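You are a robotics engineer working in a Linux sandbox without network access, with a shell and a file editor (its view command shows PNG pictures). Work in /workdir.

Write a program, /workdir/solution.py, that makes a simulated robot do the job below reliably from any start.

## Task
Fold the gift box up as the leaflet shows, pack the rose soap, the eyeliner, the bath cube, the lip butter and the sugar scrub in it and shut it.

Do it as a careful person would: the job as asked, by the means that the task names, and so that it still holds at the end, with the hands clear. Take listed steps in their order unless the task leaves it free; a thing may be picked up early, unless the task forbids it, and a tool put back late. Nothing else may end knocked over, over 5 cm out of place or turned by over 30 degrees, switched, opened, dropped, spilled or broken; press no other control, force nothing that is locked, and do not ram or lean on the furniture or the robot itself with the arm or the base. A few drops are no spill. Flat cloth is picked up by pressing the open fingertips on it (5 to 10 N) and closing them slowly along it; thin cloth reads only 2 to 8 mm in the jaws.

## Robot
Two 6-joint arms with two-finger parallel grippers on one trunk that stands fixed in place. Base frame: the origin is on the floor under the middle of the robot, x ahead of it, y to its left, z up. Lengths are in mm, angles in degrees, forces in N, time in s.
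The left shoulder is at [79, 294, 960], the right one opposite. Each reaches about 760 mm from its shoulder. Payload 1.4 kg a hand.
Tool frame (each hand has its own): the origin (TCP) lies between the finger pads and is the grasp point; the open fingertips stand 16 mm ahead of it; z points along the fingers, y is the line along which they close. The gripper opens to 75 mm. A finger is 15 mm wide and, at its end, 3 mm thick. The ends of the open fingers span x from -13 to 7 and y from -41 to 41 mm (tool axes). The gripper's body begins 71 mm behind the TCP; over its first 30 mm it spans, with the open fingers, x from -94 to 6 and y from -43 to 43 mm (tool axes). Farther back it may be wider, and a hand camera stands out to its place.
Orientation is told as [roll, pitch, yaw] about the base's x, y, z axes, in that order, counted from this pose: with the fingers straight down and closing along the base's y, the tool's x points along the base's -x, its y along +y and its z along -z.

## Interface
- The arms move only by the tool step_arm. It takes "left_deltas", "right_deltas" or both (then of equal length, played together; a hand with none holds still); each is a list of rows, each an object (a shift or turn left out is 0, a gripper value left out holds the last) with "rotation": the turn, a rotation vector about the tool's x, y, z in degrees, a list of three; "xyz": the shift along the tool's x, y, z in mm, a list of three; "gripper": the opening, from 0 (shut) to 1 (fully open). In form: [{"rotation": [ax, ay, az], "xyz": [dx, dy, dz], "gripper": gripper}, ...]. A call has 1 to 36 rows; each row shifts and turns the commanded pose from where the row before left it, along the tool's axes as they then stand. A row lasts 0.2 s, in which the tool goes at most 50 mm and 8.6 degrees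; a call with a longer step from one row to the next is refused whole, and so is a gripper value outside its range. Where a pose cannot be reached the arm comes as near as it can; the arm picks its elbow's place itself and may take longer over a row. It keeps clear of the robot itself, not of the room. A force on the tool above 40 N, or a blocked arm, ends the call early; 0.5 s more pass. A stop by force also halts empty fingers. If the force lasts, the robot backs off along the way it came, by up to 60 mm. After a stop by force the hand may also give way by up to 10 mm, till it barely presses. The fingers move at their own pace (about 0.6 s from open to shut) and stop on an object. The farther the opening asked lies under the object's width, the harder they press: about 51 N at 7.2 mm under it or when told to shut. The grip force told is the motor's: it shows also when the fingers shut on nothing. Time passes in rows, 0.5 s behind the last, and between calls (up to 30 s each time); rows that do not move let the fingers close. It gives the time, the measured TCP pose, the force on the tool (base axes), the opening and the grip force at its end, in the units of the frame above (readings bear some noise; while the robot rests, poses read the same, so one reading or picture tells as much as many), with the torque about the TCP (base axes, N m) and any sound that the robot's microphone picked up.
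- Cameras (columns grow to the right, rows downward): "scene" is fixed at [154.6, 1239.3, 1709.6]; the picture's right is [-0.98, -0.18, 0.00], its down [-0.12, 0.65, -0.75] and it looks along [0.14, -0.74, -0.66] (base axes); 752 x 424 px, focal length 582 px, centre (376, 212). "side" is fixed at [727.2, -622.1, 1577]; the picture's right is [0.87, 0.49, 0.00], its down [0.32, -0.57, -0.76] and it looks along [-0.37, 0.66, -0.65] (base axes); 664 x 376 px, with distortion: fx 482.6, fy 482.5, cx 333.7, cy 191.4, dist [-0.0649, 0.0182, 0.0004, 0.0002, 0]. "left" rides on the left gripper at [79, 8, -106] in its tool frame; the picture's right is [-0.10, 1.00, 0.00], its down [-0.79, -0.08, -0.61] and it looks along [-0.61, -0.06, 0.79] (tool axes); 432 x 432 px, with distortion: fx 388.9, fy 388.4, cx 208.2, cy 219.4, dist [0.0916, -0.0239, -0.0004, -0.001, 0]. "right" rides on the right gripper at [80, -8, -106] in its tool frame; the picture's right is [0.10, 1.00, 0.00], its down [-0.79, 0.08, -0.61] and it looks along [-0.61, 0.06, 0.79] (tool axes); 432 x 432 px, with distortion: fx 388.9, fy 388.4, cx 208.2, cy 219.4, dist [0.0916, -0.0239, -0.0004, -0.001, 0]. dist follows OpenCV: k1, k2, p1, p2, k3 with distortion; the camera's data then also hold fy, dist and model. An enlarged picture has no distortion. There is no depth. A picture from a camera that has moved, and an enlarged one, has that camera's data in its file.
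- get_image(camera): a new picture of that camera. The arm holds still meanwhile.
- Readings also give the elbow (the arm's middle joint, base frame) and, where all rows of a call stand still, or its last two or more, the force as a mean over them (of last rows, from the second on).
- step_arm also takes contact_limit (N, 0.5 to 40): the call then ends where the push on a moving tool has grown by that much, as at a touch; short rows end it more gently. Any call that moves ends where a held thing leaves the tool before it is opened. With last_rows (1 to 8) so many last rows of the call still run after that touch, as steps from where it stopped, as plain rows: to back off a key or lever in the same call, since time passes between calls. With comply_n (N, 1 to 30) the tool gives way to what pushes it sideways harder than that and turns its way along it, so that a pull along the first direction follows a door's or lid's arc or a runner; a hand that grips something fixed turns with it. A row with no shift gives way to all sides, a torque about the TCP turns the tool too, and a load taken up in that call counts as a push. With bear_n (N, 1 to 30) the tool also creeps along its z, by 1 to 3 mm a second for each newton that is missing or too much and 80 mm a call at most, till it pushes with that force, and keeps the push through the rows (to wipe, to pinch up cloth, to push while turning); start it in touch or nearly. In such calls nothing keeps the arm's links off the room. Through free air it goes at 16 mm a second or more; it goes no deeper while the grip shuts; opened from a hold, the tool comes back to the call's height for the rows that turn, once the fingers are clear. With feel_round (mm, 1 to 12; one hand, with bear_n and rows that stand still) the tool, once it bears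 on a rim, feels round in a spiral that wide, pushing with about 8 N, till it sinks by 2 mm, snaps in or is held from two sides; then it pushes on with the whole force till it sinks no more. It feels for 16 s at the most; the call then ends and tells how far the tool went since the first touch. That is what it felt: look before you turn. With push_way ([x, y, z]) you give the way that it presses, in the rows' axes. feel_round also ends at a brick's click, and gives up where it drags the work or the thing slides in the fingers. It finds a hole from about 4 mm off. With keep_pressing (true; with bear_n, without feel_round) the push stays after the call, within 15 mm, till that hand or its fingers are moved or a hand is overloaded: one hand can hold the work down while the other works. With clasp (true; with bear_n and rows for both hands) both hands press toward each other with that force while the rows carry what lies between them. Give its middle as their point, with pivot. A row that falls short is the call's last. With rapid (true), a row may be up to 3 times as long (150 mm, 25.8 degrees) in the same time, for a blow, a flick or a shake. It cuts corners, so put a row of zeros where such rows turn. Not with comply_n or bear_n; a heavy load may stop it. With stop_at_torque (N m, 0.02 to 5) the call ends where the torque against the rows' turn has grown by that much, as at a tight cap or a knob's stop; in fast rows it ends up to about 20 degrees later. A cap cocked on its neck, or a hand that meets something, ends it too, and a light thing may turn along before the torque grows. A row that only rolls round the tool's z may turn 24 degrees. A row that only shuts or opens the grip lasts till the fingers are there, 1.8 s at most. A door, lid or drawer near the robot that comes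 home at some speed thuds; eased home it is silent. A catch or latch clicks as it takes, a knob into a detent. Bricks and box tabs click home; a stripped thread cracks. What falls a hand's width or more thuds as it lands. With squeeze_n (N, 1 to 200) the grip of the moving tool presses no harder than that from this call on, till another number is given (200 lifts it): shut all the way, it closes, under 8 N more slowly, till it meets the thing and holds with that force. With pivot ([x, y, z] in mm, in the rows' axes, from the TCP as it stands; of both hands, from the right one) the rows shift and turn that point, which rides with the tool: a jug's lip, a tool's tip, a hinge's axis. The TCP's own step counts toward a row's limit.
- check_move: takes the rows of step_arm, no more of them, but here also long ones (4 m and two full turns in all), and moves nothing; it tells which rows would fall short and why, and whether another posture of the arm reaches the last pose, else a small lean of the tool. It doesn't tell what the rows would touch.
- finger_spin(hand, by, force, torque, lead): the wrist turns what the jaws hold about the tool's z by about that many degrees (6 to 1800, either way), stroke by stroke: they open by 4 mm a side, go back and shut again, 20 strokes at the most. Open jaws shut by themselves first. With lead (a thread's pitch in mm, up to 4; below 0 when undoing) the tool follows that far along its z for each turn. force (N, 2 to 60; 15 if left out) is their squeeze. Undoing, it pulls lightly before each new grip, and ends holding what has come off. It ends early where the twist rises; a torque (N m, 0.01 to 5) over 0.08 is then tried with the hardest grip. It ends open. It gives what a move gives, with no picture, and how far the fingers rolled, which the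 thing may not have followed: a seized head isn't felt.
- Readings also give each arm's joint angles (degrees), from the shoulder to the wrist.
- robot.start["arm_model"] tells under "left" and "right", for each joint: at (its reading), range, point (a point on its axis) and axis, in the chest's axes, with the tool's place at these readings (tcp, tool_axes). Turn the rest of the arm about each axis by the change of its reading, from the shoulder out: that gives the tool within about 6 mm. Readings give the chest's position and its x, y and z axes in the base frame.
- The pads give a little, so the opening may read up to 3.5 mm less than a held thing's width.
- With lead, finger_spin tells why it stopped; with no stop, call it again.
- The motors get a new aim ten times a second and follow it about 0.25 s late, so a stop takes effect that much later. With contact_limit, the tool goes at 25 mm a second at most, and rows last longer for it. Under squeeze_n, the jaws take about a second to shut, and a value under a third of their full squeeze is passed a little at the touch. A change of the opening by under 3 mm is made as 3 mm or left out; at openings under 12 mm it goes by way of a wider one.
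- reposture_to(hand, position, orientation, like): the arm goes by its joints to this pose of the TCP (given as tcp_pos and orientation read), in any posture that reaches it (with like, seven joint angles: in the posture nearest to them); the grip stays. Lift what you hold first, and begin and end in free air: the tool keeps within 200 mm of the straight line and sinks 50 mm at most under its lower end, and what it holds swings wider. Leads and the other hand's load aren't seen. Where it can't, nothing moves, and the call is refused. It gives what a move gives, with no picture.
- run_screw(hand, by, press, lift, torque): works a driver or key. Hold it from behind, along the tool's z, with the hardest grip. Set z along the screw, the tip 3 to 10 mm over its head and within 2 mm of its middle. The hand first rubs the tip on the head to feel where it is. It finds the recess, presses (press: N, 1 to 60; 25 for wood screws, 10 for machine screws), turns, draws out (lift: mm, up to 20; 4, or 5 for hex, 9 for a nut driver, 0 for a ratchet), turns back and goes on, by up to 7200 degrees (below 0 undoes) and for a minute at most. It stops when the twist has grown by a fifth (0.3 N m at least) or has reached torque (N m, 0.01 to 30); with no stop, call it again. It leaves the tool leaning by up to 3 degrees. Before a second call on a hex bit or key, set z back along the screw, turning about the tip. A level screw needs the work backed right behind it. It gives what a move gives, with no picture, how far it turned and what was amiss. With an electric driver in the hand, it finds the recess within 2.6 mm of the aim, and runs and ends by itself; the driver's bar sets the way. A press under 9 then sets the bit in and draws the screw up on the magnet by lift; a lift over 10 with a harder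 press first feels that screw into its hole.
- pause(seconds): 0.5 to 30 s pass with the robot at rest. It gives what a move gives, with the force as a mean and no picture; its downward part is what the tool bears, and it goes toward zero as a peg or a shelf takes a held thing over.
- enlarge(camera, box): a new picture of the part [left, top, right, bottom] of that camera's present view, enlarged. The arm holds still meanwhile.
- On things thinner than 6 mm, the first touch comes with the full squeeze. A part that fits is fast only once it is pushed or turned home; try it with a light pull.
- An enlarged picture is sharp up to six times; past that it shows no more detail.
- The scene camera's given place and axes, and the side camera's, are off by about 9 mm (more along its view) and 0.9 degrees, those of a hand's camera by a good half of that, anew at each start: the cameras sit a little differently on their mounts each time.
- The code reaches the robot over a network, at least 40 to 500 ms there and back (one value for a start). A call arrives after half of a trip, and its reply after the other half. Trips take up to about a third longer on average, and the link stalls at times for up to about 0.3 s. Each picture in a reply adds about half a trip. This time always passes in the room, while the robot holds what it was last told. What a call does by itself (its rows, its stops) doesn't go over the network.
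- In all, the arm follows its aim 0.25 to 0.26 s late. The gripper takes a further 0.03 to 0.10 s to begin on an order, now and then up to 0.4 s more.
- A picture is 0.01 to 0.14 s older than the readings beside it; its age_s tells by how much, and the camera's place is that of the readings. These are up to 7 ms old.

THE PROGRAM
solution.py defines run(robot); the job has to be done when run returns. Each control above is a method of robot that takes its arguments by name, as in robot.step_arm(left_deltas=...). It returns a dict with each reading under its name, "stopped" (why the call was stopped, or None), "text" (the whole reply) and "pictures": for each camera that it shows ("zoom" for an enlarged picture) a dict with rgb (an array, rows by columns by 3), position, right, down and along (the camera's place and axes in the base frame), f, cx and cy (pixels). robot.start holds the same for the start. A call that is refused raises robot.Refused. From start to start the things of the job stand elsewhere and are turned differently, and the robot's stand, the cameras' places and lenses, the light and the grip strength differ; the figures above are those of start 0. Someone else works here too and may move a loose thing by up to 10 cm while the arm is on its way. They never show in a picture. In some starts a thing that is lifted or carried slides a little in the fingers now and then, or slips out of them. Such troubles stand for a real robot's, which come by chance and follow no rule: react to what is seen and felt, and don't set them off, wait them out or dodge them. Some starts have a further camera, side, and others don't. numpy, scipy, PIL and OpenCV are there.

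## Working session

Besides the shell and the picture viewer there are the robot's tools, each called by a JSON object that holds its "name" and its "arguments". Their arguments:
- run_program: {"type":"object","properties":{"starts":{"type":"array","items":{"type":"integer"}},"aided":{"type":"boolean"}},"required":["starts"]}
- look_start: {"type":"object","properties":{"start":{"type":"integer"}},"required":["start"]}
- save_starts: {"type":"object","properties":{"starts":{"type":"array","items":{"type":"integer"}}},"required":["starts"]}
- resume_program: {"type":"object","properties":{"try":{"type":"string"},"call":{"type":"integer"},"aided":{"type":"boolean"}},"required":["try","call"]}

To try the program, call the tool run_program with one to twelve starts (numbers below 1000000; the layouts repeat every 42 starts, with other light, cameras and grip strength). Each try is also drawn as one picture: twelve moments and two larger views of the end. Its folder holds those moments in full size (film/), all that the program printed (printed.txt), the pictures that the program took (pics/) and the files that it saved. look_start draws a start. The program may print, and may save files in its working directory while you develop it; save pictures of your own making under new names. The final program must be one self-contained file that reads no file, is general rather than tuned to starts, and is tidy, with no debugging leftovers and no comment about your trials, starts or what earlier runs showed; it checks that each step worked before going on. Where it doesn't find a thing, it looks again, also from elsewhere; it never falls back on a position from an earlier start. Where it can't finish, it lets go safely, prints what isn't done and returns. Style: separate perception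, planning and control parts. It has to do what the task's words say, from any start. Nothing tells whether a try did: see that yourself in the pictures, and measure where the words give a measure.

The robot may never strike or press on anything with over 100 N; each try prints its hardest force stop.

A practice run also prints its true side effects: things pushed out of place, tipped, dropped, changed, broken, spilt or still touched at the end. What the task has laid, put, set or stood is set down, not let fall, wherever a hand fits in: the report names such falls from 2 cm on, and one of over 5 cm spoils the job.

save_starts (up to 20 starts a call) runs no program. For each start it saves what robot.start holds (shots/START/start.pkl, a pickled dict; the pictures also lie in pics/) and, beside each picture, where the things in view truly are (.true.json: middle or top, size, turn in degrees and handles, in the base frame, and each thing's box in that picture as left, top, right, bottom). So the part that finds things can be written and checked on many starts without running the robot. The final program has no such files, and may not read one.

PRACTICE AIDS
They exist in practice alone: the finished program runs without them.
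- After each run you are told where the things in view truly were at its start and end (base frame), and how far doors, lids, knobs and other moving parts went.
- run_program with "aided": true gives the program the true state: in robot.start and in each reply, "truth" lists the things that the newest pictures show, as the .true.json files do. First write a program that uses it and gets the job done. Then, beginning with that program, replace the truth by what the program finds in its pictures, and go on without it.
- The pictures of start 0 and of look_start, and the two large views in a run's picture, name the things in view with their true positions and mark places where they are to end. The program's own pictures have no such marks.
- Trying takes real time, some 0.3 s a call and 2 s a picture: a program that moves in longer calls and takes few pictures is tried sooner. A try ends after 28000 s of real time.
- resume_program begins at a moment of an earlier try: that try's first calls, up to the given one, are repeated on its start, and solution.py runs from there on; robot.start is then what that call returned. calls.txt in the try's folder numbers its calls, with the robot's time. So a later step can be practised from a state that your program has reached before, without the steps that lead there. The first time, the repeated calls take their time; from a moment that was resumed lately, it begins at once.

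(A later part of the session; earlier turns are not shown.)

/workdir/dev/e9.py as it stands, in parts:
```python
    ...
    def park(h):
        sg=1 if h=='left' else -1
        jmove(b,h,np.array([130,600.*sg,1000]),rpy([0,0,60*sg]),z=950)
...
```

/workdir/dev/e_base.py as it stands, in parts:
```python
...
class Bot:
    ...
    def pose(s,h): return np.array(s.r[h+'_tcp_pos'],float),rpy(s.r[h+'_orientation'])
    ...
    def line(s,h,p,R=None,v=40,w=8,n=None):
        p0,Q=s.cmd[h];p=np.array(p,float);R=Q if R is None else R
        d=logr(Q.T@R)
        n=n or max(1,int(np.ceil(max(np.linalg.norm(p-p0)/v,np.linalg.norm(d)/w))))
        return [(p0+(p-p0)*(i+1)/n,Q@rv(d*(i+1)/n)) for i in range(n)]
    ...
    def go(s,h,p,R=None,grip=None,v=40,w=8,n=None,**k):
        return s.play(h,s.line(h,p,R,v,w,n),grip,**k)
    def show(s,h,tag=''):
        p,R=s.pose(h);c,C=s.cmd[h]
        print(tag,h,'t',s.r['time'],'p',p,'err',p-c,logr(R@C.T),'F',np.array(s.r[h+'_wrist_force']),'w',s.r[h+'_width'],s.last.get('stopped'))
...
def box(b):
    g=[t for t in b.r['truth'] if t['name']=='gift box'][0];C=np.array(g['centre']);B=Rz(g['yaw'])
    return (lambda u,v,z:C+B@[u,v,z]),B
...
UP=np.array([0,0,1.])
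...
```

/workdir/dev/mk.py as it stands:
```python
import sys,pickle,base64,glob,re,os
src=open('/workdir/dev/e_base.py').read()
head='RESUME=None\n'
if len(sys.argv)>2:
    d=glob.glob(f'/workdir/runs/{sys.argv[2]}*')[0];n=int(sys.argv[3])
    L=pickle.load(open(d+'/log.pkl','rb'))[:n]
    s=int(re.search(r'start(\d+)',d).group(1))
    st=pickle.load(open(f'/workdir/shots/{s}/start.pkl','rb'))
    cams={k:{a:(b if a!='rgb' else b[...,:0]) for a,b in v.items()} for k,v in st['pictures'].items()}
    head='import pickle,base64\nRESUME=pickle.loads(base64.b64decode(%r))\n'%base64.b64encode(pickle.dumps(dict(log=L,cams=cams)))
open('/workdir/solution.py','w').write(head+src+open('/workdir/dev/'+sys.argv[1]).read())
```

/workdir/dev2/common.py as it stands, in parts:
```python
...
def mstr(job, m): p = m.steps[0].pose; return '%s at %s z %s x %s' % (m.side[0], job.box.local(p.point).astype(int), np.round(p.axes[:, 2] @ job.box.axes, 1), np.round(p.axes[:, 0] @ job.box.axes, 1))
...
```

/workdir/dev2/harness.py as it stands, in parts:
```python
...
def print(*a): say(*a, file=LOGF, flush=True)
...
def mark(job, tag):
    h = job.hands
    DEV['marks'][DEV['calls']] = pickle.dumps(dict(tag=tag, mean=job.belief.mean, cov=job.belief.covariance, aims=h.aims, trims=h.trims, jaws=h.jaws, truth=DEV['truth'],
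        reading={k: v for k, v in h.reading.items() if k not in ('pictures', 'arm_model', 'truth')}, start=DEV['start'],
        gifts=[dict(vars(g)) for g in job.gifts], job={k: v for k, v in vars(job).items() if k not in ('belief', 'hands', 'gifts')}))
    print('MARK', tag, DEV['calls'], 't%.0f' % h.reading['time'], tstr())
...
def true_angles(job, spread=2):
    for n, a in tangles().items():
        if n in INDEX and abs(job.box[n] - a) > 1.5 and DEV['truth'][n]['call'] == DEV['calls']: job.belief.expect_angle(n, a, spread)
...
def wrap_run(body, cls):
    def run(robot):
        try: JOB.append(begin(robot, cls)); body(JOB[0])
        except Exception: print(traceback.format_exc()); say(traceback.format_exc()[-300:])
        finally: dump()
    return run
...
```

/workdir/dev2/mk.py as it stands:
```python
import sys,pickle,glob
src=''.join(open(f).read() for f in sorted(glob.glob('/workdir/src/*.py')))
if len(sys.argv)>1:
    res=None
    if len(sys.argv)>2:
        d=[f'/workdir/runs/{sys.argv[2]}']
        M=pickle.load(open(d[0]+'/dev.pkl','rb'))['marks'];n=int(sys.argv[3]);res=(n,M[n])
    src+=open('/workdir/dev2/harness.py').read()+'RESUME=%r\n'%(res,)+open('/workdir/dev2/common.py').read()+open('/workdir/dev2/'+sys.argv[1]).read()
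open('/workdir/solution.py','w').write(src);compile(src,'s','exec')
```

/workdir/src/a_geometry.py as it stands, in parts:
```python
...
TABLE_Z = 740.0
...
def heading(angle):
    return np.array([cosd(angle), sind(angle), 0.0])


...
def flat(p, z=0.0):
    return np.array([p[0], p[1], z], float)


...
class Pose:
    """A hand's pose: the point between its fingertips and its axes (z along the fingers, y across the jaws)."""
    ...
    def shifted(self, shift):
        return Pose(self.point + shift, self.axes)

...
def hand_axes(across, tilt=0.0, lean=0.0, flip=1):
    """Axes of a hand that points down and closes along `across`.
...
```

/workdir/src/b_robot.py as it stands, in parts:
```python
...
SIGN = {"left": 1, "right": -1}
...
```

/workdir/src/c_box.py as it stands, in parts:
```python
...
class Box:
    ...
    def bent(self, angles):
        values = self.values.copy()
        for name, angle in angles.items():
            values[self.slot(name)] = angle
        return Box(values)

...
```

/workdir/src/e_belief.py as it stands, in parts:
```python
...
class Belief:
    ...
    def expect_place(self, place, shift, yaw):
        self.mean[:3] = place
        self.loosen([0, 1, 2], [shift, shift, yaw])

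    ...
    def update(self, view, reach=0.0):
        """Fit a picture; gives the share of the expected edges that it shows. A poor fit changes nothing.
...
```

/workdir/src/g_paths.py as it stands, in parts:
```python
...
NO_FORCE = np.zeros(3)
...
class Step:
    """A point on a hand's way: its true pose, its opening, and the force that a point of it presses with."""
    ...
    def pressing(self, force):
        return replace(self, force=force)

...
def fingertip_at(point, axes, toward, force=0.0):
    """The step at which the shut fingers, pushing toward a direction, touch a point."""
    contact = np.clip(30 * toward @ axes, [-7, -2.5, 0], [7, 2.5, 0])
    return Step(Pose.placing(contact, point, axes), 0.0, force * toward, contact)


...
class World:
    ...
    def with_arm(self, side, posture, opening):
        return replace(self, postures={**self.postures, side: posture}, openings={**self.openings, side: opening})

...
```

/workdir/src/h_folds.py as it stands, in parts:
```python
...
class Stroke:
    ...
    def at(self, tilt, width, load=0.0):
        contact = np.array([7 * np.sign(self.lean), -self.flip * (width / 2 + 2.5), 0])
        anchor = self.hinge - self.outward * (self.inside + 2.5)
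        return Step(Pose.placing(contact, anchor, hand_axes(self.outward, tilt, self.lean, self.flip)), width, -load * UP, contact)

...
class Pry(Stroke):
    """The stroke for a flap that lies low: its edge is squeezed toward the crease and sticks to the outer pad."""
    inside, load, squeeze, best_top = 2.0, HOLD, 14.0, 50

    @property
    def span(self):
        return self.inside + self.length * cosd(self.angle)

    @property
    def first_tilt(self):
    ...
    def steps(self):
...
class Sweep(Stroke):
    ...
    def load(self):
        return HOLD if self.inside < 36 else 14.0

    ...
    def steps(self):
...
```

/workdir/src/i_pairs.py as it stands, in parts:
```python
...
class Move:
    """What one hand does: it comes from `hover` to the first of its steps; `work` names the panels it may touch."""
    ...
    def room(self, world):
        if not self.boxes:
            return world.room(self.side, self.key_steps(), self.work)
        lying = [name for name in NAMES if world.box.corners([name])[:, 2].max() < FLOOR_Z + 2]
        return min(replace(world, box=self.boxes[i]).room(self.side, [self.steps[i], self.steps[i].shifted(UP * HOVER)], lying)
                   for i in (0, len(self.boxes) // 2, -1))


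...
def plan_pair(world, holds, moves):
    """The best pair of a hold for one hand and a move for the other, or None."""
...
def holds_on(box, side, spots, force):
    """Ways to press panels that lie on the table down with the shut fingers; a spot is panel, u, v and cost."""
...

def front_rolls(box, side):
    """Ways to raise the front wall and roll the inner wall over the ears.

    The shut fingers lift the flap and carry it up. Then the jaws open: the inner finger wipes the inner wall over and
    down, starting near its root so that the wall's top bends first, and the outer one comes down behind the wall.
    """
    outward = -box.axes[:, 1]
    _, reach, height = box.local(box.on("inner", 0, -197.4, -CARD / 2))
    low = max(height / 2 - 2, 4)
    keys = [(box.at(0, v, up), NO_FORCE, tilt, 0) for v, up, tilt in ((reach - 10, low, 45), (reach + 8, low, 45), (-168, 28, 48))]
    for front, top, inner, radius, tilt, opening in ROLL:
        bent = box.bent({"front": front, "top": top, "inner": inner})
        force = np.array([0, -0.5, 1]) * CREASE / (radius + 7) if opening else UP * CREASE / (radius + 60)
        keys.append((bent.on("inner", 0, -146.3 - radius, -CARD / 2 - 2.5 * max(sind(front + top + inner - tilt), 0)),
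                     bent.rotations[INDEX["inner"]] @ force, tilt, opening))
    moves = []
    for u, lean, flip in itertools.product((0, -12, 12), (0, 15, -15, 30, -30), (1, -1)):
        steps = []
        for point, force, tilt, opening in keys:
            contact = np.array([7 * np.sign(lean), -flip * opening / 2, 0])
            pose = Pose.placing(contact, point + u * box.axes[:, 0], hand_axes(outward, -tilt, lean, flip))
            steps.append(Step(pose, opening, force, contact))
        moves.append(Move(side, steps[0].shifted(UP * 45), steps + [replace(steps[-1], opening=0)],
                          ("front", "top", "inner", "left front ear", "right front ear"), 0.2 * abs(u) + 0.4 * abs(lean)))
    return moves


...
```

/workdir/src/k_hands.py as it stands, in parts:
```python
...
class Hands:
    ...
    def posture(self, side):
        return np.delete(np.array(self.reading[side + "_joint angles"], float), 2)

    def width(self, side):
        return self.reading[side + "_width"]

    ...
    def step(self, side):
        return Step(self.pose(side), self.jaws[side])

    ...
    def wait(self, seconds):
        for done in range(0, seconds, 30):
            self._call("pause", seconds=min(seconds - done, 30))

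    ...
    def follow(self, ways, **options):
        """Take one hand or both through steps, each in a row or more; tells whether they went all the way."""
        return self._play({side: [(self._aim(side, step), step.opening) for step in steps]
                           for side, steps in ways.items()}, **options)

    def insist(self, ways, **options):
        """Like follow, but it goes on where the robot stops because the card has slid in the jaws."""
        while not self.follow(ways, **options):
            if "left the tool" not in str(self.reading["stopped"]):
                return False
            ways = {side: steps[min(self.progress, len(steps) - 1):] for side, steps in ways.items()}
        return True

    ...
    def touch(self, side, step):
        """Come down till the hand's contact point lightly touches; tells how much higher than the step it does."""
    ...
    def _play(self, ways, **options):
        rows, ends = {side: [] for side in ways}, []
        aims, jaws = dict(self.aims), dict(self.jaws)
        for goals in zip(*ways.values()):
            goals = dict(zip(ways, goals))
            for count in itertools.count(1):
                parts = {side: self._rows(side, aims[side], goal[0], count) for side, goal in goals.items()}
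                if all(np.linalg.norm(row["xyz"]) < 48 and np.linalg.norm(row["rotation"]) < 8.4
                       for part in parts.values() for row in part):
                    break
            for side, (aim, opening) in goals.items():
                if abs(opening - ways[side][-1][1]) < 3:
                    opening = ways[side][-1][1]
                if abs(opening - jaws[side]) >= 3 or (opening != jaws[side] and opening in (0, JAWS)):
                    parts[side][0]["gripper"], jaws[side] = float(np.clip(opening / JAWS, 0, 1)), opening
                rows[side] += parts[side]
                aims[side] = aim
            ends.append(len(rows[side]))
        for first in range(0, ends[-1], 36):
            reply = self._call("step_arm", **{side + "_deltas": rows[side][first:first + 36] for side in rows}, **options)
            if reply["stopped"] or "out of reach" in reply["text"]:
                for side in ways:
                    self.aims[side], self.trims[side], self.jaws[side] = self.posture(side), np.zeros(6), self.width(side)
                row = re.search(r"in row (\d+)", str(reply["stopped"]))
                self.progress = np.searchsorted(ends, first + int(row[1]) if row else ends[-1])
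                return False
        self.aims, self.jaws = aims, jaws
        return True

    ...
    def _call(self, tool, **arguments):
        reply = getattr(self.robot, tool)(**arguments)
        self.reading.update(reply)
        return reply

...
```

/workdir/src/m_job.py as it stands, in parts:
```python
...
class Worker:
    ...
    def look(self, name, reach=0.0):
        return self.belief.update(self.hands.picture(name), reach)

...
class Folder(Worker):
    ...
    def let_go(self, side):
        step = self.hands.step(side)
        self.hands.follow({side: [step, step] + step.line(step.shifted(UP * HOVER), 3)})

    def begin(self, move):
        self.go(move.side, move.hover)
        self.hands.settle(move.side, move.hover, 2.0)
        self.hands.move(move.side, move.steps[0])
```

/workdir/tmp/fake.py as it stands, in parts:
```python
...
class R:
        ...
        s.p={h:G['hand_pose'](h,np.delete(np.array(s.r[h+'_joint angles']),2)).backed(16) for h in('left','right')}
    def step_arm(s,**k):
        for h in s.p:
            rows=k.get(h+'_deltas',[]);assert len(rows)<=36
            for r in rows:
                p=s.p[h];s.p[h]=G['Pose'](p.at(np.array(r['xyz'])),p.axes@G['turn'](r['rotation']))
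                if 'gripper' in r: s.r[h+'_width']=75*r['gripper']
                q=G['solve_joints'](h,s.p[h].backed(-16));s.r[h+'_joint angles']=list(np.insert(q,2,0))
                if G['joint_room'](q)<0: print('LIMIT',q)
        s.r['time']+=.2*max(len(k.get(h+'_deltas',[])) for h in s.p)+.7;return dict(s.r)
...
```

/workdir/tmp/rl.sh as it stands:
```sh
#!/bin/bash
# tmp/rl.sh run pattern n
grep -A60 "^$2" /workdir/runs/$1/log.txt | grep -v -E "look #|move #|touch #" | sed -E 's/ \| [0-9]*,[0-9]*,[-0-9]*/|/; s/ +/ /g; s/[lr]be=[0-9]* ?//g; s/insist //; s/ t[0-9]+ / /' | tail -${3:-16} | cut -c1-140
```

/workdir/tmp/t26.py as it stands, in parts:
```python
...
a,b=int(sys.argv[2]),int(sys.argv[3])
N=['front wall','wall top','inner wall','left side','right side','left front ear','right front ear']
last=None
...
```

```bash
cd /workdir
python3 - <<'E'
p='/workdir/src/i_pairs.py';s=open(p).read()
s=s.replace("itertools.product((0, -12, 12), (0, 15, -15, 30, -30), (1, -1)):","itertools.product(spots, leans, (1, -1)):").replace("def front_rolls(box, side):","def front_rolls(box, side, spots=(0, -12, 12), leans=(0, 15, -15, 30, -30)):")
open(p,'w').write(s)
E
cat > dev2/x7.py <<'E'
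def ridge_presses(box, side, force):
    out = []
    for u, yaw, lean, tilt in itertools.product((74, 64), range(0, 360, 15), (0, 12, -12, 24, -24), (0, 12, -12)):
        ax = hand_axes(heading(yaw), tilt, lean); st = fingertip_at(box.at(u, -80, 59), ax, -UP, force)
        st = Step(Pose(box.at(u, -80, 59) , ax), 0, force * -UP)
        out.append(Move(side, st.pressing(NO_FORCE).shifted(UP * 40), [st], ('front', 'top', 'inner', 'right front ear', 'right side'), 0.4 * abs(lean) + 0.4 * abs(tilt) + 20 * abs(ax[:, 0] @ box.axes[:, 0])))
    return out
def body(job):
    h = job.hands; box = job.box; w = job.world
    shut = replace(w, box=box.bent({'front': 90, 'top': 60, 'inner': 120}))
    rolls = [m for m in front_rolls(box, 'right', (-58, -50, -42), (15, 22, 30)) if m.room(w.with_arm('left', None, 0)) > 0]
    good = []
    for m in rolls:
        pr = plan_pair(shut, [Move('right', m.steps[-2], [m.steps[-2]], m.work, 0)], ridge_presses(box, 'left', 30))
        if pr: good.append(replace(m, cost=pr[1].cost)); print('cand', mstr(job, m), mstr(job, pr[1]), pr[1].cost)
    spots = [('base', u, v, 0.1 * abs(v - 20) + 0.2 * abs(u + 45)) for u in (0, -25, -45) for v in (30, 48)]
    hold, move = plan_pair(w, holds_on(box, 'left', spots, 26), good); print('roll', mstr(job, hold), mstr(job, move), move.cost)
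    job.park('right'); job.hold(hold); job.begin(move)
    for i, (a, b) in enumerate(zip(move.steps, move.steps[1:])):
        if not h.insist({'right': a.line(b, 4)}, squeeze_n=30): break
    h.wait(1); job.let_go('left'); true_angles(job); job.belief.expect_place(job.box.place, 4, 2); job.look('left'); mark(job, 'pinched')
    ms = [m for m in ridge_presses(job.box, 'left', 30)]; ms = [(m.cost - 2 * min(m.room(job.world), 5), i) for i, m in enumerate(ms)]
    m = ridge_presses(job.box, 'left', 30)[min(ms)[1]]; print('press', mstr(job, m), m.room(job.world))
    job.go('left', m.hover); job.look('left'); free = m.steps[0].pressing(NO_FORCE); rise = UP * h.touch('left', free); free = free.shifted(rise); print('rise', rise)
    h._call('step_arm', right_deltas=[{'gripper': 0.0, 'xyz': [0, 0, 0.01]}] * 3, squeeze_n=10); show(job, 'right', 'relaxed'); mark(job, 'touching')
    for f in (8, 14, 20, 26, 32, 37):
        if not h.follow({'left': [free.pressing(-f * UP)] * 4}): break
    h.wait(3); show(job, 'right', 'held'); mark(job, 'pressed')
    h._call('step_arm', right_deltas=[{'gripper': 0.0, 'xyz': [0, 0, 0.01]}] * 3, squeeze_n=40); show(job, 'right', 'squeezed')
    job.let_go('left')
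    st = h.step('right'); op = replace(st, opening=60)
    h.insist({'right': [op, op, op] + op.line(op.shifted(UP * 70), 3)}, squeeze_n=200)
    job.belief.expect_place(job.box.place, 8, 3); true_angles(job); job.look('right'); mark(job, 'roll')
run = wrap_run(body, Folder)
E
python3 dev2/mk.py x7.py 036_start4 218 && time python3 tmp/fake.py 4 && grep -v -E "look #|insist|touch #|move #" tmp/log.txt | cut -c1-170 | tail -31
```

```text
l
    reply = getattr(self.robot, tool)(**arguments)
  File "/workdir/tmp/fake.py", line 20, in step_arm
    p=s.p[h];s.p[h]=G['Pose'](p.at(np.array(r['xyz'])),p.axes@G['turn'](r['rotation']))
                                                                        ~^^^^^^^^^^^^
KeyError: 'rotation'

cand r at [ -51 -208    5] z [ 0.4  0.7 -0.7] x [-0.9  0.3 -0.3] l at [ 73 -80  59] z [-0.  -0.2 -1. ] x [ 0.1  1.  -0.2] 6.229956449605531
cand r at [ -43 -208    5] z [ 0.4  0.7 -0.7] x [-0.9  0.3 -0.3] l at [ 73 -80  59] z [-0.1 -0.2 -1. ] x [-0.3 -0.9  0.2] 11.230952057420176
cand r at [ -35 -208    6] z [ 0.5  0.6 -0.6] x [-0.9  0.4 -0.4] l at [ 73 -80  59] z [ 0.  0. -1.] x [-0.3 -0.9  0. ] 6.574623351931424
roll l at [-51  48   4] z [-0.3  0.  -1. ] x [-1.   0.1  0.3] r at [ -35 -208    6] z [ 0.5  0.6 -0.6] x [-0.9  0.4 -0.4] 6.574623351931424
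  hold #227 t484 l [-23.5  52.  -31.9] tilt2.1 F [-5  2  0] w0.0/0 g0 | 418,120,4 
  let_go #246 t512 l [-24.4  52.4  40.4] tilt2.2 F [-5  2  0] w0.0/0 g0 | 418,120,4 
MARK pinched 246 t512 418,120,4 
press l at [ 73 -80  59] z [-0.  -0.2 -1. ] x [ 0.1  1.  -0.2] 13.902779816946719
rise [ -0.   -0.  -11.7]
Traceback (most recent call last):
  File "/workdir/solution.py", line 1779, in run
    try: JOB.append(begin(robot, cls)); body(JOB[0])
                                        ~~~~^^^^^^^^
  File "/workdir/solution.py", line 1875, in body
    h._call('step_arm', right_deltas=[{'gripper': 0.0, 'xyz': [0, 0, 0.01]}] * 3, squeeze_n=10); show(job, 'right', 'relaxed'); mark(job, 'touching')
    ~~~~~~~^^^^^^^^^^^^^^^^^^^^^^^^^^^^^^^^^^^^^^^^^^^^^^^^^^^^^^^^^^^^^^^^^^^^^^^^^^^^^^^^^^^^
  File "/workdir/solution.py", line 1697, in _call
    r = _call0(self, tool, **a); DEV['calls'] += 1
  File "/workdir/solution.py", line 1590, in _call
    reply = getattr(self.robot, tool)(**arguments)
  File "/workdir/tmp/fake.py", line 20, in step_arm
    p=s.p[h];s.p[h]=G['Pose'](p.at(np.array(r['xyz'])),p.axes@G['turn'](r['rotation']))
                                                                        ~^^^^^^^^^^^^
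KeyError: 'rotation'

real	0m2.164s
user	0m2.192s
sys	0m0.080s
```

```bash
cd /workdir; sed -i "s/G\['turn'\](r\['rotation'\])/G['turn'](r.get('rotation',[0,0,0]))/" tmp/fake.py; sed -i 's/(15, 22, 30))/(22,))/' dev2/x7.py; python3 dev2/mk.py x7.py 036_start4 218 && python3 tmp/fake.py 4 && grep -v -E "look #|insist|touch #|move #" tmp/log.txt | cut -c1-170 | tail -18 | head -14
```

```text
  hold #227 t484 l [ -4.3  52.  -33.5] tilt2.1 F [-5  2  0] w0.0/0 g0 | 418,120,4 
  let_go #246 t512 l [-5.1 52.3 38.7] tilt2.1 F [-5  2  0] w0.0/0 g0 | 418,120,4 
MARK pinched 246 t512 418,120,4 
press l at [ 73 -80  59] z [ 0.  0. -1.] x [-0.3 -0.9  0. ] 6.037105476535515
rise [ -0.   -0.  -11.9]
  relaxed #254 t523 r [-56.1 -95.4  14.2] tilt3.0 F [ 0 -1  0] w0.0/0 g41 | 418,120,4 
MARK touching 254 t523 418,120,4 
  body #255 t525 l [ 72.9 -71.1  36.6] tilt-1.0 F [-5  2  0] w0.0/0 g0 | 418,120,4 
  body #256 t526 l [ 71.8 -64.2  29. ] tilt-1.8 F [-5  2  0] w0.0/0 g0 | 418,120,4 
  body #257 t528 l [ 70.5 -57.3  21.6] tilt-2.5 F [-5  2  0] w0.0/0 g0 | 418,120,4 
  body #258 t529 l [ 69.1 -50.3  14.6] tilt-3.3 F [-5  2  0] w0.0/0 g0 | 418,120,4 
  body #259 t531 l [ 67.7 -43.2   7.7] tilt-4.1 F [-5  2  0] w0.0/0 g0 | 418,120,4 
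  body #260 t532 l [ 66.4 -37.2   2.2] tilt-4.7 F [-5  2  0] w0.0/0 g0 | 418,120,4 
  held #261 t532 r [-56.1 -95.4  14.2] tilt3.0 F [ 0 -1  0] w0.0/0 g41 | 418,120,4 
```

{"name": "resume_program", "arguments": {"try": "036_start4", "call": 218, "aided": true}}

```text
start 4: the program ran to its end; ended at 523 s after 31 calls; force stops 0; side effects: gift front is still touched; gift inner is still touched; picture: runs/041_start4/film.png
truly, at the start (base frame, mm): gift box middle [408.0, 129.0, 741.0], turned 10.0 degrees; rose soap middle [372.0, -152.0, 750.0], turned -37.0 degrees; gift box inside top [408.0, 131.0, 743.0], turned 10.0 degrees; eyeliner middle [457.0, -295.0, 749.0], turned -119.0 degrees; bath cube middle [518.0, -200.0, 750.0], turned 8.0 degrees; lip butter middle [617.0, -216.0, 749.0], turned -14.0 degrees; sugar scrub middle [325.0, -222.0, 750.0], turned 90.0 degrees; gift box left side middle [301.0, 111.0, 741.0], turned to -0.0 degrees (shut 90.0, open 0.0); gift box left front ear middle [321.0, 0.0, 741.0], turned to -0.0 degrees (shut 90.0, open 0.0); gift box front wall middle [428.0, 18.0, 741.0], turned to -0.0 degrees (shut 90.0, open 0.0); gift box left back ear middle [282.0, 221.0, 741.0], turned to 0.0 degrees (shut 90.0, open 0.0); gift box wall top middle [433.0, -12.0, 741.0], turned to -0.0 degrees (shut 90.0, open 0.0); gift box back wall middle [388.0, 241.0, 741.0], turned to -0.0 degrees (shut 90.0, open 0.0); gift box inner wall middle [438.0, -41.0, 741.0], turned to -0.0 degrees (shut 90.0, open 0.0); gift box right side middle [514.0, 148.0, 741.0], turned to -0.0 degrees (shut 90.0, open 0.0); gift box right front ear middle [534.0, 37.0, 741.0], turned to -0.0 degrees (shut 90.0, open 0.0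)
truly, at the end (base frame, mm): gift box middle [417.0, 112.0, 742.0], turned 5.0 degrees; rose soap middle [372.0, -152.0, 750.0], turned -37.0 degrees; gift box inside top [417.0, 114.0, 743.0], turned 5.0 degrees; bath cube middle [518.0, -200.0, 750.0], turned 8.0 degrees; lip butter middle [617.0, -216.0, 749.0], turned -14.0 degrees; sugar scrub middle [325.0, -222.0, 750.0], turned 90.0 degrees; gift box left front ear middle [371.0, 25.0, 769.0], turned to 90.0 degrees (shut 90.0, open 0.0); gift box front wall middle [424.0, 26.0, 768.0], turned to 90.5 degrees (shut 90.0, open 0.0); gift box inner wall middle [424.0, 33.0, 772.0], turned to 120.7 degrees (shut 90.0, open 0.0); gift box wall top middle [424.0, 30.0, 796.0], turned to 58.7 degrees (shut 90.0, open 0.0); gift box left side middle [335.0, 106.0, 768.0], turned to 87.8 degrees (shut 90.0, open 0.0); gift box right front ear middle [477.0, 34.0, 769.0], turned to 90.0 degrees (shut 90.0, open 0.0); gift box left back ear middle [357.0, 194.0, 769.0], turned to 85.2 degrees (shut 90.0, open 0.0); gift box right back ear middle [463.0, 203.0, 769.0], turned to 84.4 degrees (shut 90.0, open 0.0); gift box back wall middle [408.0, 225.0, 741.0], turned to 0.0 degrees (shut 90.0, open 0.0); gift box right side middle [499.0, 119.0, 768.0], turned to 87.8 degrees (shut 90.0, open 0.0)
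truly, parts that move: gift box left side turns from 90 (shut) to 0 (open) degrees: -0 at the start, -0 to 87.8 on the way, 87.8 at the end; gift box left front ear turns from 90 (shut) to 0 (open) degrees: -0 at the start, -0 to 103.3 on the way, 90 at the end; gift box front wall turns from 90 (shut) to 0 (open) degrees: -0 at the start, -0 to 91.8 on the way, 90.5 at the end; gift box left back ear turns from 90 (shut) to 0 (open) degrees: 0 at the start, 0 to 85.3 on the way, 85.2 at the end; gift box wall top turns from 90 (shut) to 0 (open) degrees: -0 at the start, -0.3 to 58.7 on the way, 58.7 at the end; gift box back wall turns from 90 (shut) to 0 (open) degrees: -0 at the start, -0 to -0 on the way, 0 at the end; gift box inner wall turns from 90 (shut) to 0 (open) degrees: -0 at the start, -0 to 121.4 on the way, 120.7 at the end; gift box right side turns from 90 (shut) to 0 (open) degrees: -0 at the start, -0 to 87.8 on the way, 87.8 at the end
^^^^^^^^^^^
  File "solution.py", line 1624, in travel
    self.hands.travel(side, path, opening)
    ~~~~~~~~~~~~~~~~~^^^^^^^^^^^^^^^^^^^^^
  File "solution.py", line 1489, in travel
    raise Trouble(f"the {side} arm was stopped on its way")
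<run_path>.Trouble: the left arm was stopped on its way
```

```bash
cd /workdir; bash tmp/rl.sh 041_start4 "roll" 36
```

```text
 #231 r [ -51.9 -172.1 26. ] tilt-46.9 F [ 1 -2 -1] w0.0/0 g41| fro=5 inn=30 lfe=91 ls=83 rfe=88 rs=85 top=7
 #232 r [ -53.8 -134.4 67.2] tilt-42.1 F [ 1 -3 -1] w0.0/0 g42| fro=42 inn=32 lfe=91 ls=83 rfe=88 rs=85 top=10
 #233 r [ -54.4 -108.6 78.4] tilt-30.0 F [-2 -4 0] w0.0/0 g42| fro=66 inn=27 lfe=91 ls=83 rfe=88 rs=85 top=7
 #234 r [-54.1 -84.4 81.8] tilt-15.5 F [-3 -4 0] w0.0/0 g42| fro=84 inn=27 lfe=91 ls=83 rfe=89 rs=85 top=7
 #235 r [-55.8 -76.3 77.1] tilt-11.7 F [-2 -7 1] w21.6/22 g0| fro=92 inn=38 lfe=101 ls=83 rfe=105 rs=84 top=14
 #236 r [-55.8 -73. 70.3] tilt-9.8 F [-2 -3 4] w36.2/36 g0| fro=92 inn=46 lfe=103 ls=83 rfe=108 rs=84 top=26
 #237 r [-54.4 -71.2 59.6] tilt-6.7 F [ 0 -1 5] w42.2/42 g0| fro=92 inn=46 lfe=102 ls=83 rfe=106 rs=84 top=47
 #238 r [-52.4 -74.1 58.2] tilt-1.8 F [-4 -4 17] w42.0/42 g0| fro=91 inn=66 lfe=99 ls=83 rfe=104 rs=84 top=37
 #239 r [-52.9 -75.5 45.6] tilt-0.7 F [-1 4 4] w38.2/38 g2| fro=89 inn=88 lfe=90 ls=84 rfe=92 rs=86 top=43
 #240 r [-50.6 -71.1 33.7] tilt-1.6 F [-1 2 4] w32.5/32 g1| fro=89 inn=100 lfe=89 ls=85 rfe=89 rs=86 top=43
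 STOP 241 stopped in row 4 (right hand): the held thing left the tool; the commanded pose is now the []
 #241 r [-49.4 -75.5 24.3] tilt-1.4 F [2 2 1] w21.8/22 g6| fro=90 inn=114 lfe=90 ls=87 rfe=90 rs=87 top=47
 STOP 243 stopped in row 4 (right hand): the held thing left the tool; the commanded pose is now the []
 #243 r [-48.2 -80.7 17.7] tilt-0.5 F [0 0 0] w12.2/12 g4| fro=90 inn=121 lfe=90 ls=88 rfe=90 rs=88 top=54
 #245 r [-50.5 -90.6 14.8] tilt1.6 F [-1 0 2] w8.7/0 g30| fro=90 inn=121 lfe=90 ls=88 rfe=90 rs=88 top=58
 let_go #247 l [-49. 49.6 120.7] tilt-2.7 F [ 0 0 -1] w0.0/0 g41| fro=90 inn=121 lfe=90 ls=88 rfe=90 rs=88 top=58
MARK pinched 248 417,113,5 fro=90 inn=121 lfe=90 ls=88 rfe=90 rs=88 top=59
press l at [ 74 -80 59] z [ 0. 0. -1.] x [-0.3 -0.9 0. ] 3.886136490092923
 STOP 249 None ['left hand out of reach, approached as far as the arm can: row 1 (row 1: joint 4 at its end (1 is at the shoulder); short by
Traceback (most recent call last):
 File "solution.py", line 1779, in run
 try: JOB.append(begin(robot, cls)); body(JOB[0])
 ~~~~^^^^^^^^
 File "solution.py", line 1874, in body
 job.go('left', m.hover); job.look('left'); free = m.steps[0].pressing(NO_FORCE); rise = UP * h.touch('left', free); free = free.shifted(ris
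 ~~~~~~^^^^^^^^^^^^^^^^^
 File "solution.py", line 1627, in go
 self.travel(side, self.belief.model(side).posture(step.pose, exact=True), step.opening)
 ~~~~~~~~~~~^^^^^^^^^^^^^^^^^^^^^^^^^^^^^^^^^^^^^^^^^^^^^^^^^^^^^^^^^^^^^^^^^^^^^^^^^^^^
 File "solution.py", line 1624, in travel
 self.hands.travel(side, path, opening)
 ~~~~~~~~~~~~~~~~~^^^^^^^^^^^^^^^^^^^^^
 File "solution.py", line 1489, in travel
 raise Trouble(f"the {side} arm was stopped on its way")
<run_path>.Trouble: the left arm was stopped on its way
```

```bash
cd /workdir; python3 - <<'E'
import pickle
D=pickle.load(open('/workdir/runs/041_start4/dev.pkl','rb'))
for l in D['log']:
    if l['call'] in (226,227,246,247,248,249):
        r=l['r'];print(l['call'],r['left_joint angles'],r['left_tcp_pos'],r['left_orientation'],r['left_wrist_force'])
        if l['call']==249: print([x for x in r['text'].split('\n') if 'reach' in x])
M=pickle.loads(D['marks'][248]);print(M['aims'],M['trims'])
E
grep -E "^ *(247|249)" runs/041_start4/calls.txt | cut -c1-900
```

```text
226 [17.7, 55.7, 0.0, 79.5, 59.9, 85.6, 18.2] [386.0, 168.2, 757.5] [0.6, 15.7, 1.1] [2.9, -1.8, 26.6]
227 [17.7, 55.7, 0.0, 79.5, 59.9, 85.6, 18.1] [385.8, 168.4, 757.5] [0.6, 15.8, 1.1] [3.1, -2.2, 26.7]
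246 [17.7, 55.4, 0.0, 79.4, 61.3, 84.7, 18.1] [381.7, 166.8, 762.4] [0.1, 17.0, 1.2] [-0.1, 0.4, 1.0]
247 [16.5, 49.8, 0.0, 68.5, 85.8, 80.1, 16.7] [365.7, 166.4, 869.4] [-2.2, 25.9, 1.8] [0.0, 0.2, -1.1]
248 [16.5, 49.8, 0.0, 68.5, 85.8, 80.1, 16.7] [365.7, 166.4, 869.4] [-2.2, 25.9, 1.8] [0.0, 0.2, -1.1]
249 [13.3, 48.3, 0.0, 64.1, 87.3, 79.3, 16.6] [387.8, 177.9, 890.8] [-4.4, 21.9, 4.3] [-2.8, 0.7, -1.2]
['left hand out of reach, approached as far as the arm can: row 1 (row 1: joint 4 at its end (1 is at the shoulder); short by 13.0 mm and 2.0 degrees)']
{'left': array([17.51294644, 47.78139181, 74.29298027, 74.98672354, 84.23409303,
       18.18721547]), 'right': array([ 49.39901872,  44.5416761 ,  91.91677721,  29.54668798,
       107.78926308,  42.17559125])} {'left': array([-0.03140797,  0.06035764, -0.62261921,  0.72499836, -0.01862622,
        0.14501895]), 'right': array([0., 0., 0., 0., 0., 0.])}
247 520.6 s step_arm
249 522.6 s step_arm
```

```bash
cd /workdir; python3 - <<'E'
import pickle
D=pickle.load(open('/workdir/runs/041_start4/dev.pkl','rb'))
for l in D['log']:
    if l['call'] in (240,241,242,243,244,249):
        r=l['r'];print(l['call'],r['left_joint angles'],r['left_wrist_force'],r['right_joint angles'],r['right_width'],r['right_grip_force'],r['left_grip_force'],r['stopped'])
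E
```

```text
240 [17.7, 55.7, 0.0, 79.5, 60.0, 85.7, 18.1] [3.1, -2.9, 26.9] [50.1, 43.1, 0.0, 89.9, 30.1, 105.4, 43.4] 32.5 1.4 40.7 None
241 [17.7, 55.5, 0.0, 79.4, 61.4, 84.8, 18.1] [0.2, 1.0, 0.7] [50.0, 43.6, 0.0, 91.1, 27.8, 105.7, 43.9] 21.8 6.4 41.6 stopped in row 4 (right hand): the held thing left the tool; the commanded pose is now the measured one
242 [17.7, 55.5, 0.0, 79.4, 61.1, 84.9, 18.1] [-0.3, -0.1, 3.4] [49.9, 44.3, 0.0, 90.8, 28.2, 106.0, 43.3] 23.0 0.7 41.1 None
243 [17.7, 55.4, 0.0, 79.4, 61.3, 84.6, 18.1] [-0.9, -0.3, 0.0] [49.7, 44.3, 0.0, 91.5, 27.2, 106.2, 43.1] 12.2 4.0 41.5 stopped in row 4 (right hand): the held thing left the tool; the commanded pose is now the measured one
244 [17.7, 55.4, 0.0, 79.4, 61.3, 84.7, 18.1] [0.1, -0.5, -0.4] [49.4, 44.3, 0.0, 92.0, 28.2, 107.2, 42.7] 12.1 3.0 41.7 None
249 [13.3, 48.3, 0.0, 64.1, 87.3, 79.3, 16.6] [-2.8, 0.7, -1.2] [49.5, 44.4, 0.0, 92.0, 28.4, 107.5, 42.7] 8.7 30.3 41.1 None
```

```bash
cd /workdir
python3 - <<'E'
p='/workdir/src/k_hands.py';s=open(p).read()
s=s.replace('''        while not self.follow(ways, **options):
            if "left the tool" not in str(self.reading["stopped"]):
                return False
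''','''        idle = {side: [(self.aims[side], self.jaws[side])] for side in SIGN if side not in ways}
        trims = dict(self.trims)
        while not self.follow(ways, **options):
            if "left the tool" not in str(self.reading["stopped"]) or idle and not self._play(idle):
                return False
            self.trims = dict(trims)
''')
s=s.replace('''                for side in ways:
                    self.aims[side], self.trims[side], self.jaws[side] = self.posture(side), np.zeros(6), self.width(side)
''','''                for side in SIGN if reply["stopped"] else ways:
                    self.aims[side], self.trims[side] = self.posture(side), np.zeros(6)
                self.jaws.update({side: self.width(side) for side in ways})
''')
open(p,'w').write(s)
E
python3 dev2/mk.py x7.py 036_start4 218 && python3 tmp/fake.py 4 && tail -1 tmp/log.txt
```

```text
MARK roll 264 t537 418,120,4 
```

{"name": "resume_program", "arguments": {"try": "036_start4", "call": 218, "aided": true}}

```text
start 4: the program ran to its end; ended at 545 s after 42 calls; force stops 1, the hardest at 43 N; side effects: none; picture: runs/042_start4/film.png
truly, at the start (base frame, mm): gift box middle [408.0, 129.0, 741.0], turned 10.0 degrees; rose soap middle [372.0, -152.0, 750.0], turned -37.0 degrees; gift box inside top [408.0, 131.0, 743.0], turned 10.0 degrees; eyeliner middle [457.0, -295.0, 749.0], turned -119.0 degrees; bath cube middle [518.0, -200.0, 750.0], turned 8.0 degrees; lip butter middle [617.0, -216.0, 749.0], turned -14.0 degrees; sugar scrub middle [325.0, -222.0, 750.0], turned 90.0 degrees; gift box left side middle [301.0, 111.0, 741.0], turned to -0.0 degrees (shut 90.0, open 0.0); gift box left front ear middle [321.0, 0.0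, 741.0], turned to -0.0 degrees (shut 90.0, open 0.0); gift box front wall middle [428.0, 18.0, 741.0], turned to -0.0 degrees (shut 90.0, open 0.0); gift box left back ear middle [282.0, 221.0, 741.0], turned to 0.0 degrees (shut 90.0, open 0.0); gift box wall top middle [433.0, -12.0, 741.0], turned to -0.0 degrees (shut 90.0, open 0.0); gift box back wall middle [388.0, 241.0, 741.0], turned to -0.0 degrees (shut 90.0, open 0.0); gift box inner wall middle [438.0, -41.0, 741.0], turned to -0.0 degrees (shut 90.0, open 0.0); gift box right side middle [514.0, 148.0, 741.0], turned to -0.0 degrees (shut 90.0, open 0.0); gift box right front ear middle [534.0, 37.0, 741.0], turned to -0.0 degrees (shut 90.0, open 0.0)
truly, at the end (base frame, mm): gift box middle [417.0, 118.0, 742.0], turned 5.0 degrees; rose soap middle [373.0, -151.0, 750.0], turned -37.0 degrees; gift box inside top [416.0, 119.0, 743.0], turned 5.0 degrees; bath cube middle [518.0, -200.0, 750.0], turned 8.0 degrees; lip butter middle [617.0, -216.0, 749.0], turned -14.0 degrees; sugar scrub middle [325.0, -222.0, 750.0], turned 90.0 degrees; gift box inner wall middle [424.0, 25.0, 800.0], turned to 51.6 degrees (shut 90.0, open 0.0); gift box left front ear middle [368.0, 29.0, 771.0], turned to 87.0 degrees (shut 90.0, open 0.0); gift box wall top middle [426.0, 0.0, 787.0], turned to 53.4 degrees (shut 90.0, open 0.0); gift box right front ear middle [478.0, 38.0, 771.0], turned to 87.6 degrees (shut 90.0, open 0.0); gift box front wall middle [425.0, 15.0, 763.0], turned to 52.2 degrees (shut 90.0, open 0.0); gift box left side middle [332.0, 111.0, 768.0], turned to 83.2 degrees (shut 90.0, open 0.0); gift box right side middle [500.0, 124.0, 768.0], turned to 84.8 degrees (shut 90.0, open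 0.0); gift box left back ear middle [354.0, 199.0, 771.0], turned to 85.2 degrees (shut 90.0, open 0.0); gift box right back ear middle [464.0, 208.0, 771.0], turned to 84.5 degrees (shut 90.0, open 0.0); gift box back wall middle [408.0, 231.0, 741.0], turned to -0.0 degrees (shut 90.0, open 0.0)
truly, parts that move: gift box left side turns from 90 (shut) to 0 (open) degrees: -0 at the start, -0 to 89.6 on the way, 83.2 at the end; gift box left front ear turns from 90 (shut) to 0 (open) degrees: -0 at the start, -0 to 104.5 on the way, 87 at the end; gift box front wall turns from 90 (shut) to 0 (open) degrees: -0 at the start, -0 to 91.9 on the way, 52.2 at the end; gift box left back ear turns from 90 (shut) to 0 (open) degrees: 0 at the start, 0 to 85.3 on the way, 85.2 at the end; gift box wall top turns from 90 (shut) to 0 (open) degrees: -0 at the start, -0.3 to 91.8 on the way, 53.4 at the end; gift box back wall turns from 90 (shut) to 0 (open) degrees: -0 at the start, -0 to -0 on the way, -0 at the end; gift box inner wall turns from 90 (shut) to 0 (open) degrees: -0 at the start, -0 to 90.2 on the way, 51.6 at the end; gift box right side turns from 90 (shut) to 0 (open) degrees: -0 at the start, -0 to 89.6 on the way, 84.8 at the end
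```

```bash
cd /workdir; bash tmp/rl.sh 042_start4 "MARK pinched" 30
```

```text
MARK pinched 240 418,120,4 fro=91 inn=65 lfe=98 ls=84 rfe=107 rs=88 top=44
press l at [ 74 -80 59] z [ 0. 0. -1.] x [-0.3 -0.9 0. ] 4.984029636054856
rise [0. 0. 2.4]
 relaxed #249 r [-49.6 -78.5 47.7] tilt-0.4 F [-1 -2 4] w24.5/34 g7| fro=88 inn=84 lfe=89 ls=85 rfe=89 rs=85 top=47
MARK touching 249 417,120,4 fro=88 inn=84 lfe=89 ls=85 rfe=89 rs=85 top=47
 body #250 l [ 73.2 -82.5 61.1] tilt0.0 F [ 1 0 12] w0.0/0 g41| fro=89 inn=89 lfe=91 ls=85 rfe=91 rs=85 top=46
 body #251 l [ 73.8 -82.2 61.7] tilt0.6 F [-2 1 16] w0.0/0 g41| fro=89 inn=90 lfe=91 ls=85 rfe=91 rs=85 top=46
 body #252 l [ 72.1 -81.5 60.2] tilt0.0 F [-2 0 23] w0.0/0 g41| fro=90 inn=90 lfe=92 ls=85 rfe=92 rs=85 top=47
 body #253 l [ 72.9 -78.5 58.2] tilt-0.3 F [ 0 0 28] w0.0/0 g41| fro=91 inn=85 lfe=93 ls=86 rfe=93 rs=86 top=54
 body #254 l [ 72.7 -76.6 54.2] tilt-0.5 F [ 0 -1 32] w0.0/0 g41| fro=90 inn=77 lfe=93 ls=87 rfe=93 rs=87 top=66
 body #255 l [ 71.8 -75.8 51.8] tilt-0.5 F [-3 -1 36] w0.0/0 g41| fro=90 inn=68 lfe=92 ls=90 rfe=92 rs=90 top=92
 held #256 r [-50.1 -81. 45.7] tilt0.3 F [-1 -2 3] w12.6/34 g14| fro=90 inn=68 lfe=92 ls=90 rfe=92 rs=90 top=92
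MARK pressed 256 417,120,4 fro=90 inn=68 lfe=92 ls=90 rfe=92 rs=90 top=92
 squeezed #257 r [-49.2 -82. 46.1] tilt0.0 F [-2 -3 1] w11.9/34 g34| fro=90 inn=68 lfe=92 ls=90 rfe=92 rs=90 top=92
 let_go #258 l [ 66.7 -76.2 121.5] tilt-1.1 F [ 7 -3 0] w0.0/0 g41| fro=90 inn=68 lfe=92 ls=90 rfe=92 rs=90 top=91
 #259 r [-53.1 -88.3 102.6] tilt1.6 F [-1 -1 -2] w59.7/60 g0| fro=52 inn=52 lfe=87 ls=83 rfe=88 rs=85 top=53
MARK roll 260 417,118,5 fro=52 inn=52 lfe=87 ls=83 rfe=88 rs=85 top=53
```

```bash
cd /workdir
cat > dev2/x8.py <<'E'
def body(job):
    h = job.hands; h.jaws['right'] = 0
    here = h.step('right')
    for z in (36, 26, 14):
        st = Step(Pose(flat(here.pose.point, TABLE_Z + z) - 1.5 * job.box.axes[:, 1], here.pose.axes), 0, -10 * UP)
        h.insist({'right': h.step('right').pressing(-10 * UP).line(st, 4)}, squeeze_n=14)
    st = h.step('right'); st = replace(st, opening=0)
    for sq in (22, 35, 50): h.insist({'right': [st.shifted(UP * 0.01 * k) for k in range(4)]}, squeeze_n=sq)
    job.let_go('left')
    op = replace(st, opening=60)
    h.insist({'right': [op, op, op] + op.line(op.shifted(UP * 70), 3)}, squeeze_n=200)
    job.belief.expect_place(job.box.place, 8, 3); true_angles(job); job.look('right'); mark(job, 'roll')
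run = wrap_run(body, Folder)
E
python3 dev2/mk.py x8.py 042_start4 256 && python3 tmp/fake.py 4 && tail -1 tmp/log.txt; bash tmp/rl.sh 042_start4 "roll" 60 | head -14 | tail -6
```

```text
MARK roll 264 t552 417,120,4 
 #233 r [-53.7 -76.7 68.2] tilt-9.3 F [ 0 -4 5] w36.0/36 g0| fro=92 inn=44 lfe=104 ls=83 rfe=110 rs=84 top=29
 #234 r [-52.4 -76.6 59. ] tilt-6.3 F [-2 -4 9] w41.7/42 g0| fro=92 inn=45 lfe=104 ls=83 rfe=110 rs=84 top=48
 #235 r [-51.9 -75.7 59.9] tilt-1.5 F [-3 -4 24] w41.7/42 g0| fro=92 inn=54 lfe=103 ls=83 rfe=109 rs=84 top=44
 #236 r [-53.7 -77.7 52.3] tilt-0.7 F [-6 -4 29] w37.4/38 g0| fro=92 inn=58 lfe=102 ls=84 rfe=109 rs=85 top=44
 STOP 237 stopped in row 4 (right hand): the force on the tool passed its limit at 43 N (the reading []
 #237 r [-51.1 -75.1 55.4] tilt-1.1 F [-1 -1 15] w33.8/34 g0| fro=91 inn=62 lfe=99 ls=84 rfe=108 rs=86 top=43
```

{"name": "resume_program", "arguments": {"try": "042_start4", "call": 256, "aided": true}}

```text
start 4: the program ran to its end; ended at 553 s after 9 calls; force stops 1, the hardest at 43 N; side effects: none; picture: runs/043_start4/film.png
truly, at the start (base frame, mm): gift box middle [408.0, 129.0, 741.0], turned 10.0 degrees; rose soap middle [372.0, -152.0, 750.0], turned -37.0 degrees; gift box inside top [408.0, 131.0, 743.0], turned 10.0 degrees; eyeliner middle [457.0, -295.0, 749.0], turned -119.0 degrees; bath cube middle [518.0, -200.0, 750.0], turned 8.0 degrees; lip butter middle [617.0, -216.0, 749.0], turned -14.0 degrees; sugar scrub middle [325.0, -222.0, 750.0], turned 90.0 degrees; gift box left side middle [301.0, 111.0, 741.0], turned to -0.0 degrees (shut 90.0, open 0.0); gift box left front ear middle [321.0, 0.0, 741.0], turned to -0.0 degrees (shut 90.0, open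 0.0); gift box front wall middle [428.0, 18.0, 741.0], turned to -0.0 degrees (shut 90.0, open 0.0); gift box left back ear middle [282.0, 221.0, 741.0], turned to 0.0 degrees (shut 90.0, open 0.0); gift box wall top middle [433.0, -12.0, 741.0], turned to -0.0 degrees (shut 90.0, open 0.0); gift box back wall middle [388.0, 241.0, 741.0], turned to -0.0 degrees (shut 90.0, open 0.0); gift box inner wall middle [438.0, -41.0, 741.0], turned to -0.0 degrees (shut 90.0, open 0.0); gift box right side middle [514.0, 148.0, 741.0], turned to -0.0 degrees (shut 90.0, open 0.0); gift box right front ear middle [534.0, 37.0, 741.0], turned to -0.0 degrees (shut 90.0, open 0.0)
truly, at the end (base frame, mm): gift box middle [419.0, 127.0, 742.0], turned 4.0 degrees; rose soap middle [373.0, -151.0, 750.0], turned -37.0 degrees; gift box inside top [419.0, 129.0, 743.0], turned 4.0 degrees; bath cube middle [518.0, -200.0, 750.0], turned 8.0 degrees; lip butter middle [617.0, -216.0, 749.0], turned -14.0 degrees; sugar scrub middle [325.0, -222.0, 750.0], turned 90.0 degrees; gift box left front ear middle [372.0, 40.0, 769.0], turned to 89.6 degrees (shut 90.0, open 0.0); gift box inner wall middle [425.0, 48.0, 771.0], turned to 108.6 degrees (shut 90.0, open 0.0); gift box front wall middle [425.0, 41.0, 768.0], turned to 89.8 degrees (shut 90.0, open 0.0); gift box wall top middle [425.0, 44.0, 796.0], turned to 69.8 degrees (shut 90.0, open 0.0); gift box left side middle [337.0, 121.0, 768.0], turned to 88.4 degrees (shut 90.0, open 0.0); gift box right front ear middle [478.0, 48.0, 769.0], turned to 89.6 degrees (shut 90.0, open 0.0); gift box right side middle [501.0, 133.0, 768.0], turned to 88.5 degrees (shut 90.0, open 0.0); gift box left back ear middle [360.0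, 209.0, 769.0], turned to 85.1 degrees (shut 90.0, open 0.0); gift box right back ear middle [466.0, 217.0, 769.0], turned to 84.3 degrees (shut 90.0, open 0.0); gift box back wall middle [411.0, 240.0, 742.0], turned to -0.0 degrees (shut 90.0, open 0.0)
truly, parts that move: gift box left side turns from 90 (shut) to 0 (open) degrees: -0 at the start, -0 to 90 on the way, 88.4 at the end; gift box left front ear turns from 90 (shut) to 0 (open) degrees: -0 at the start, -0 to 104.5 on the way, 89.6 at the end; gift box front wall turns from 90 (shut) to 0 (open) degrees: -0 at the start, -0 to 91.9 on the way, 89.8 at the end; gift box left back ear turns from 90 (shut) to 0 (open) degrees: 0 at the start, 0 to 85.3 on the way, 85.1 at the end; gift box wall top turns from 90 (shut) to 0 (open) degrees: -0 at the start, -0.3 to 96 on the way, 69.8 at the end; gift box back wall turns from 90 (shut) to 0 (open) degrees: -0 at the start, -0 to -0 on the way, -0 at the end; gift box inner wall turns from 90 (shut) to 0 (open) degrees: -0 at the start, -0 to 108.6 on the way, 108.6 at the end; gift box right side turns from 90 (shut) to 0 (open) degrees: -0 at the start, -0 to 90 on the way, 88.5 at the end
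```

```bash
cd /workdir; bash tmp/rl.sh 043_start4 "" 30
```

```text
 #257 r [-50.6 -82.8 34.9] tilt0.3 F [-4 -2 28] w14.5/0 g18| fro=90 inn=66 lfe=91 ls=90 rfe=91 rs=90 top=94
 #258 r [-48.3 -81.2 26.7] tilt-0.3 F [-3 -1 26] w18.2/0 g17| fro=90 inn=64 lfe=91 ls=90 rfe=91 rs=90 top=95
 #259 r [-47.1 -79.9 14.3] tilt-0.7 F [-3 -2 27] w22.3/0 g17| fro=89 inn=64 lfe=90 ls=90 rfe=90 rs=90 top=96
 #260 r [-44.7 -77.8 19.6] tilt-1.3 F [-5 -5 23] w21.9/0 g22| fro=89 inn=64 lfe=90 ls=90 rfe=90 rs=90 top=96
 #261 r [-44.7 -77.8 19.6] tilt-1.3 F [-4 -4 24] w21.4/0 g32| fro=90 inn=67 lfe=90 ls=90 rfe=90 rs=90 top=93
 #262 r [-44.7 -77.8 19.6] tilt-1.3 F [-4 -4 25] w20.7/0 g44| fro=90 inn=70 lfe=90 ls=89 rfe=90 rs=89 top=91
 let_go #263 l [ 66.7 -76.2 119.2] tilt-0.8 F [ 0 1 -2] w0.0/0 g41| fro=90 inn=76 lfe=91 ls=89 rfe=90 rs=89 top=86
 STOP 264 None ["right hand out of reach, approached as far as the arm can: row 1 (row 1: the arm can't take that pose from this posture; sh
 #264 r [-44.2 -75.5 22.4] tilt-1.9 F [0 0 1] w59.8/60 g0| fro=90 inn=109 lfe=90 ls=88 rfe=90 rs=88 top=70
MARK roll 265 419,127,4 fro=90 inn=109 lfe=90 ls=88 rfe=90 rs=88 top=70
```

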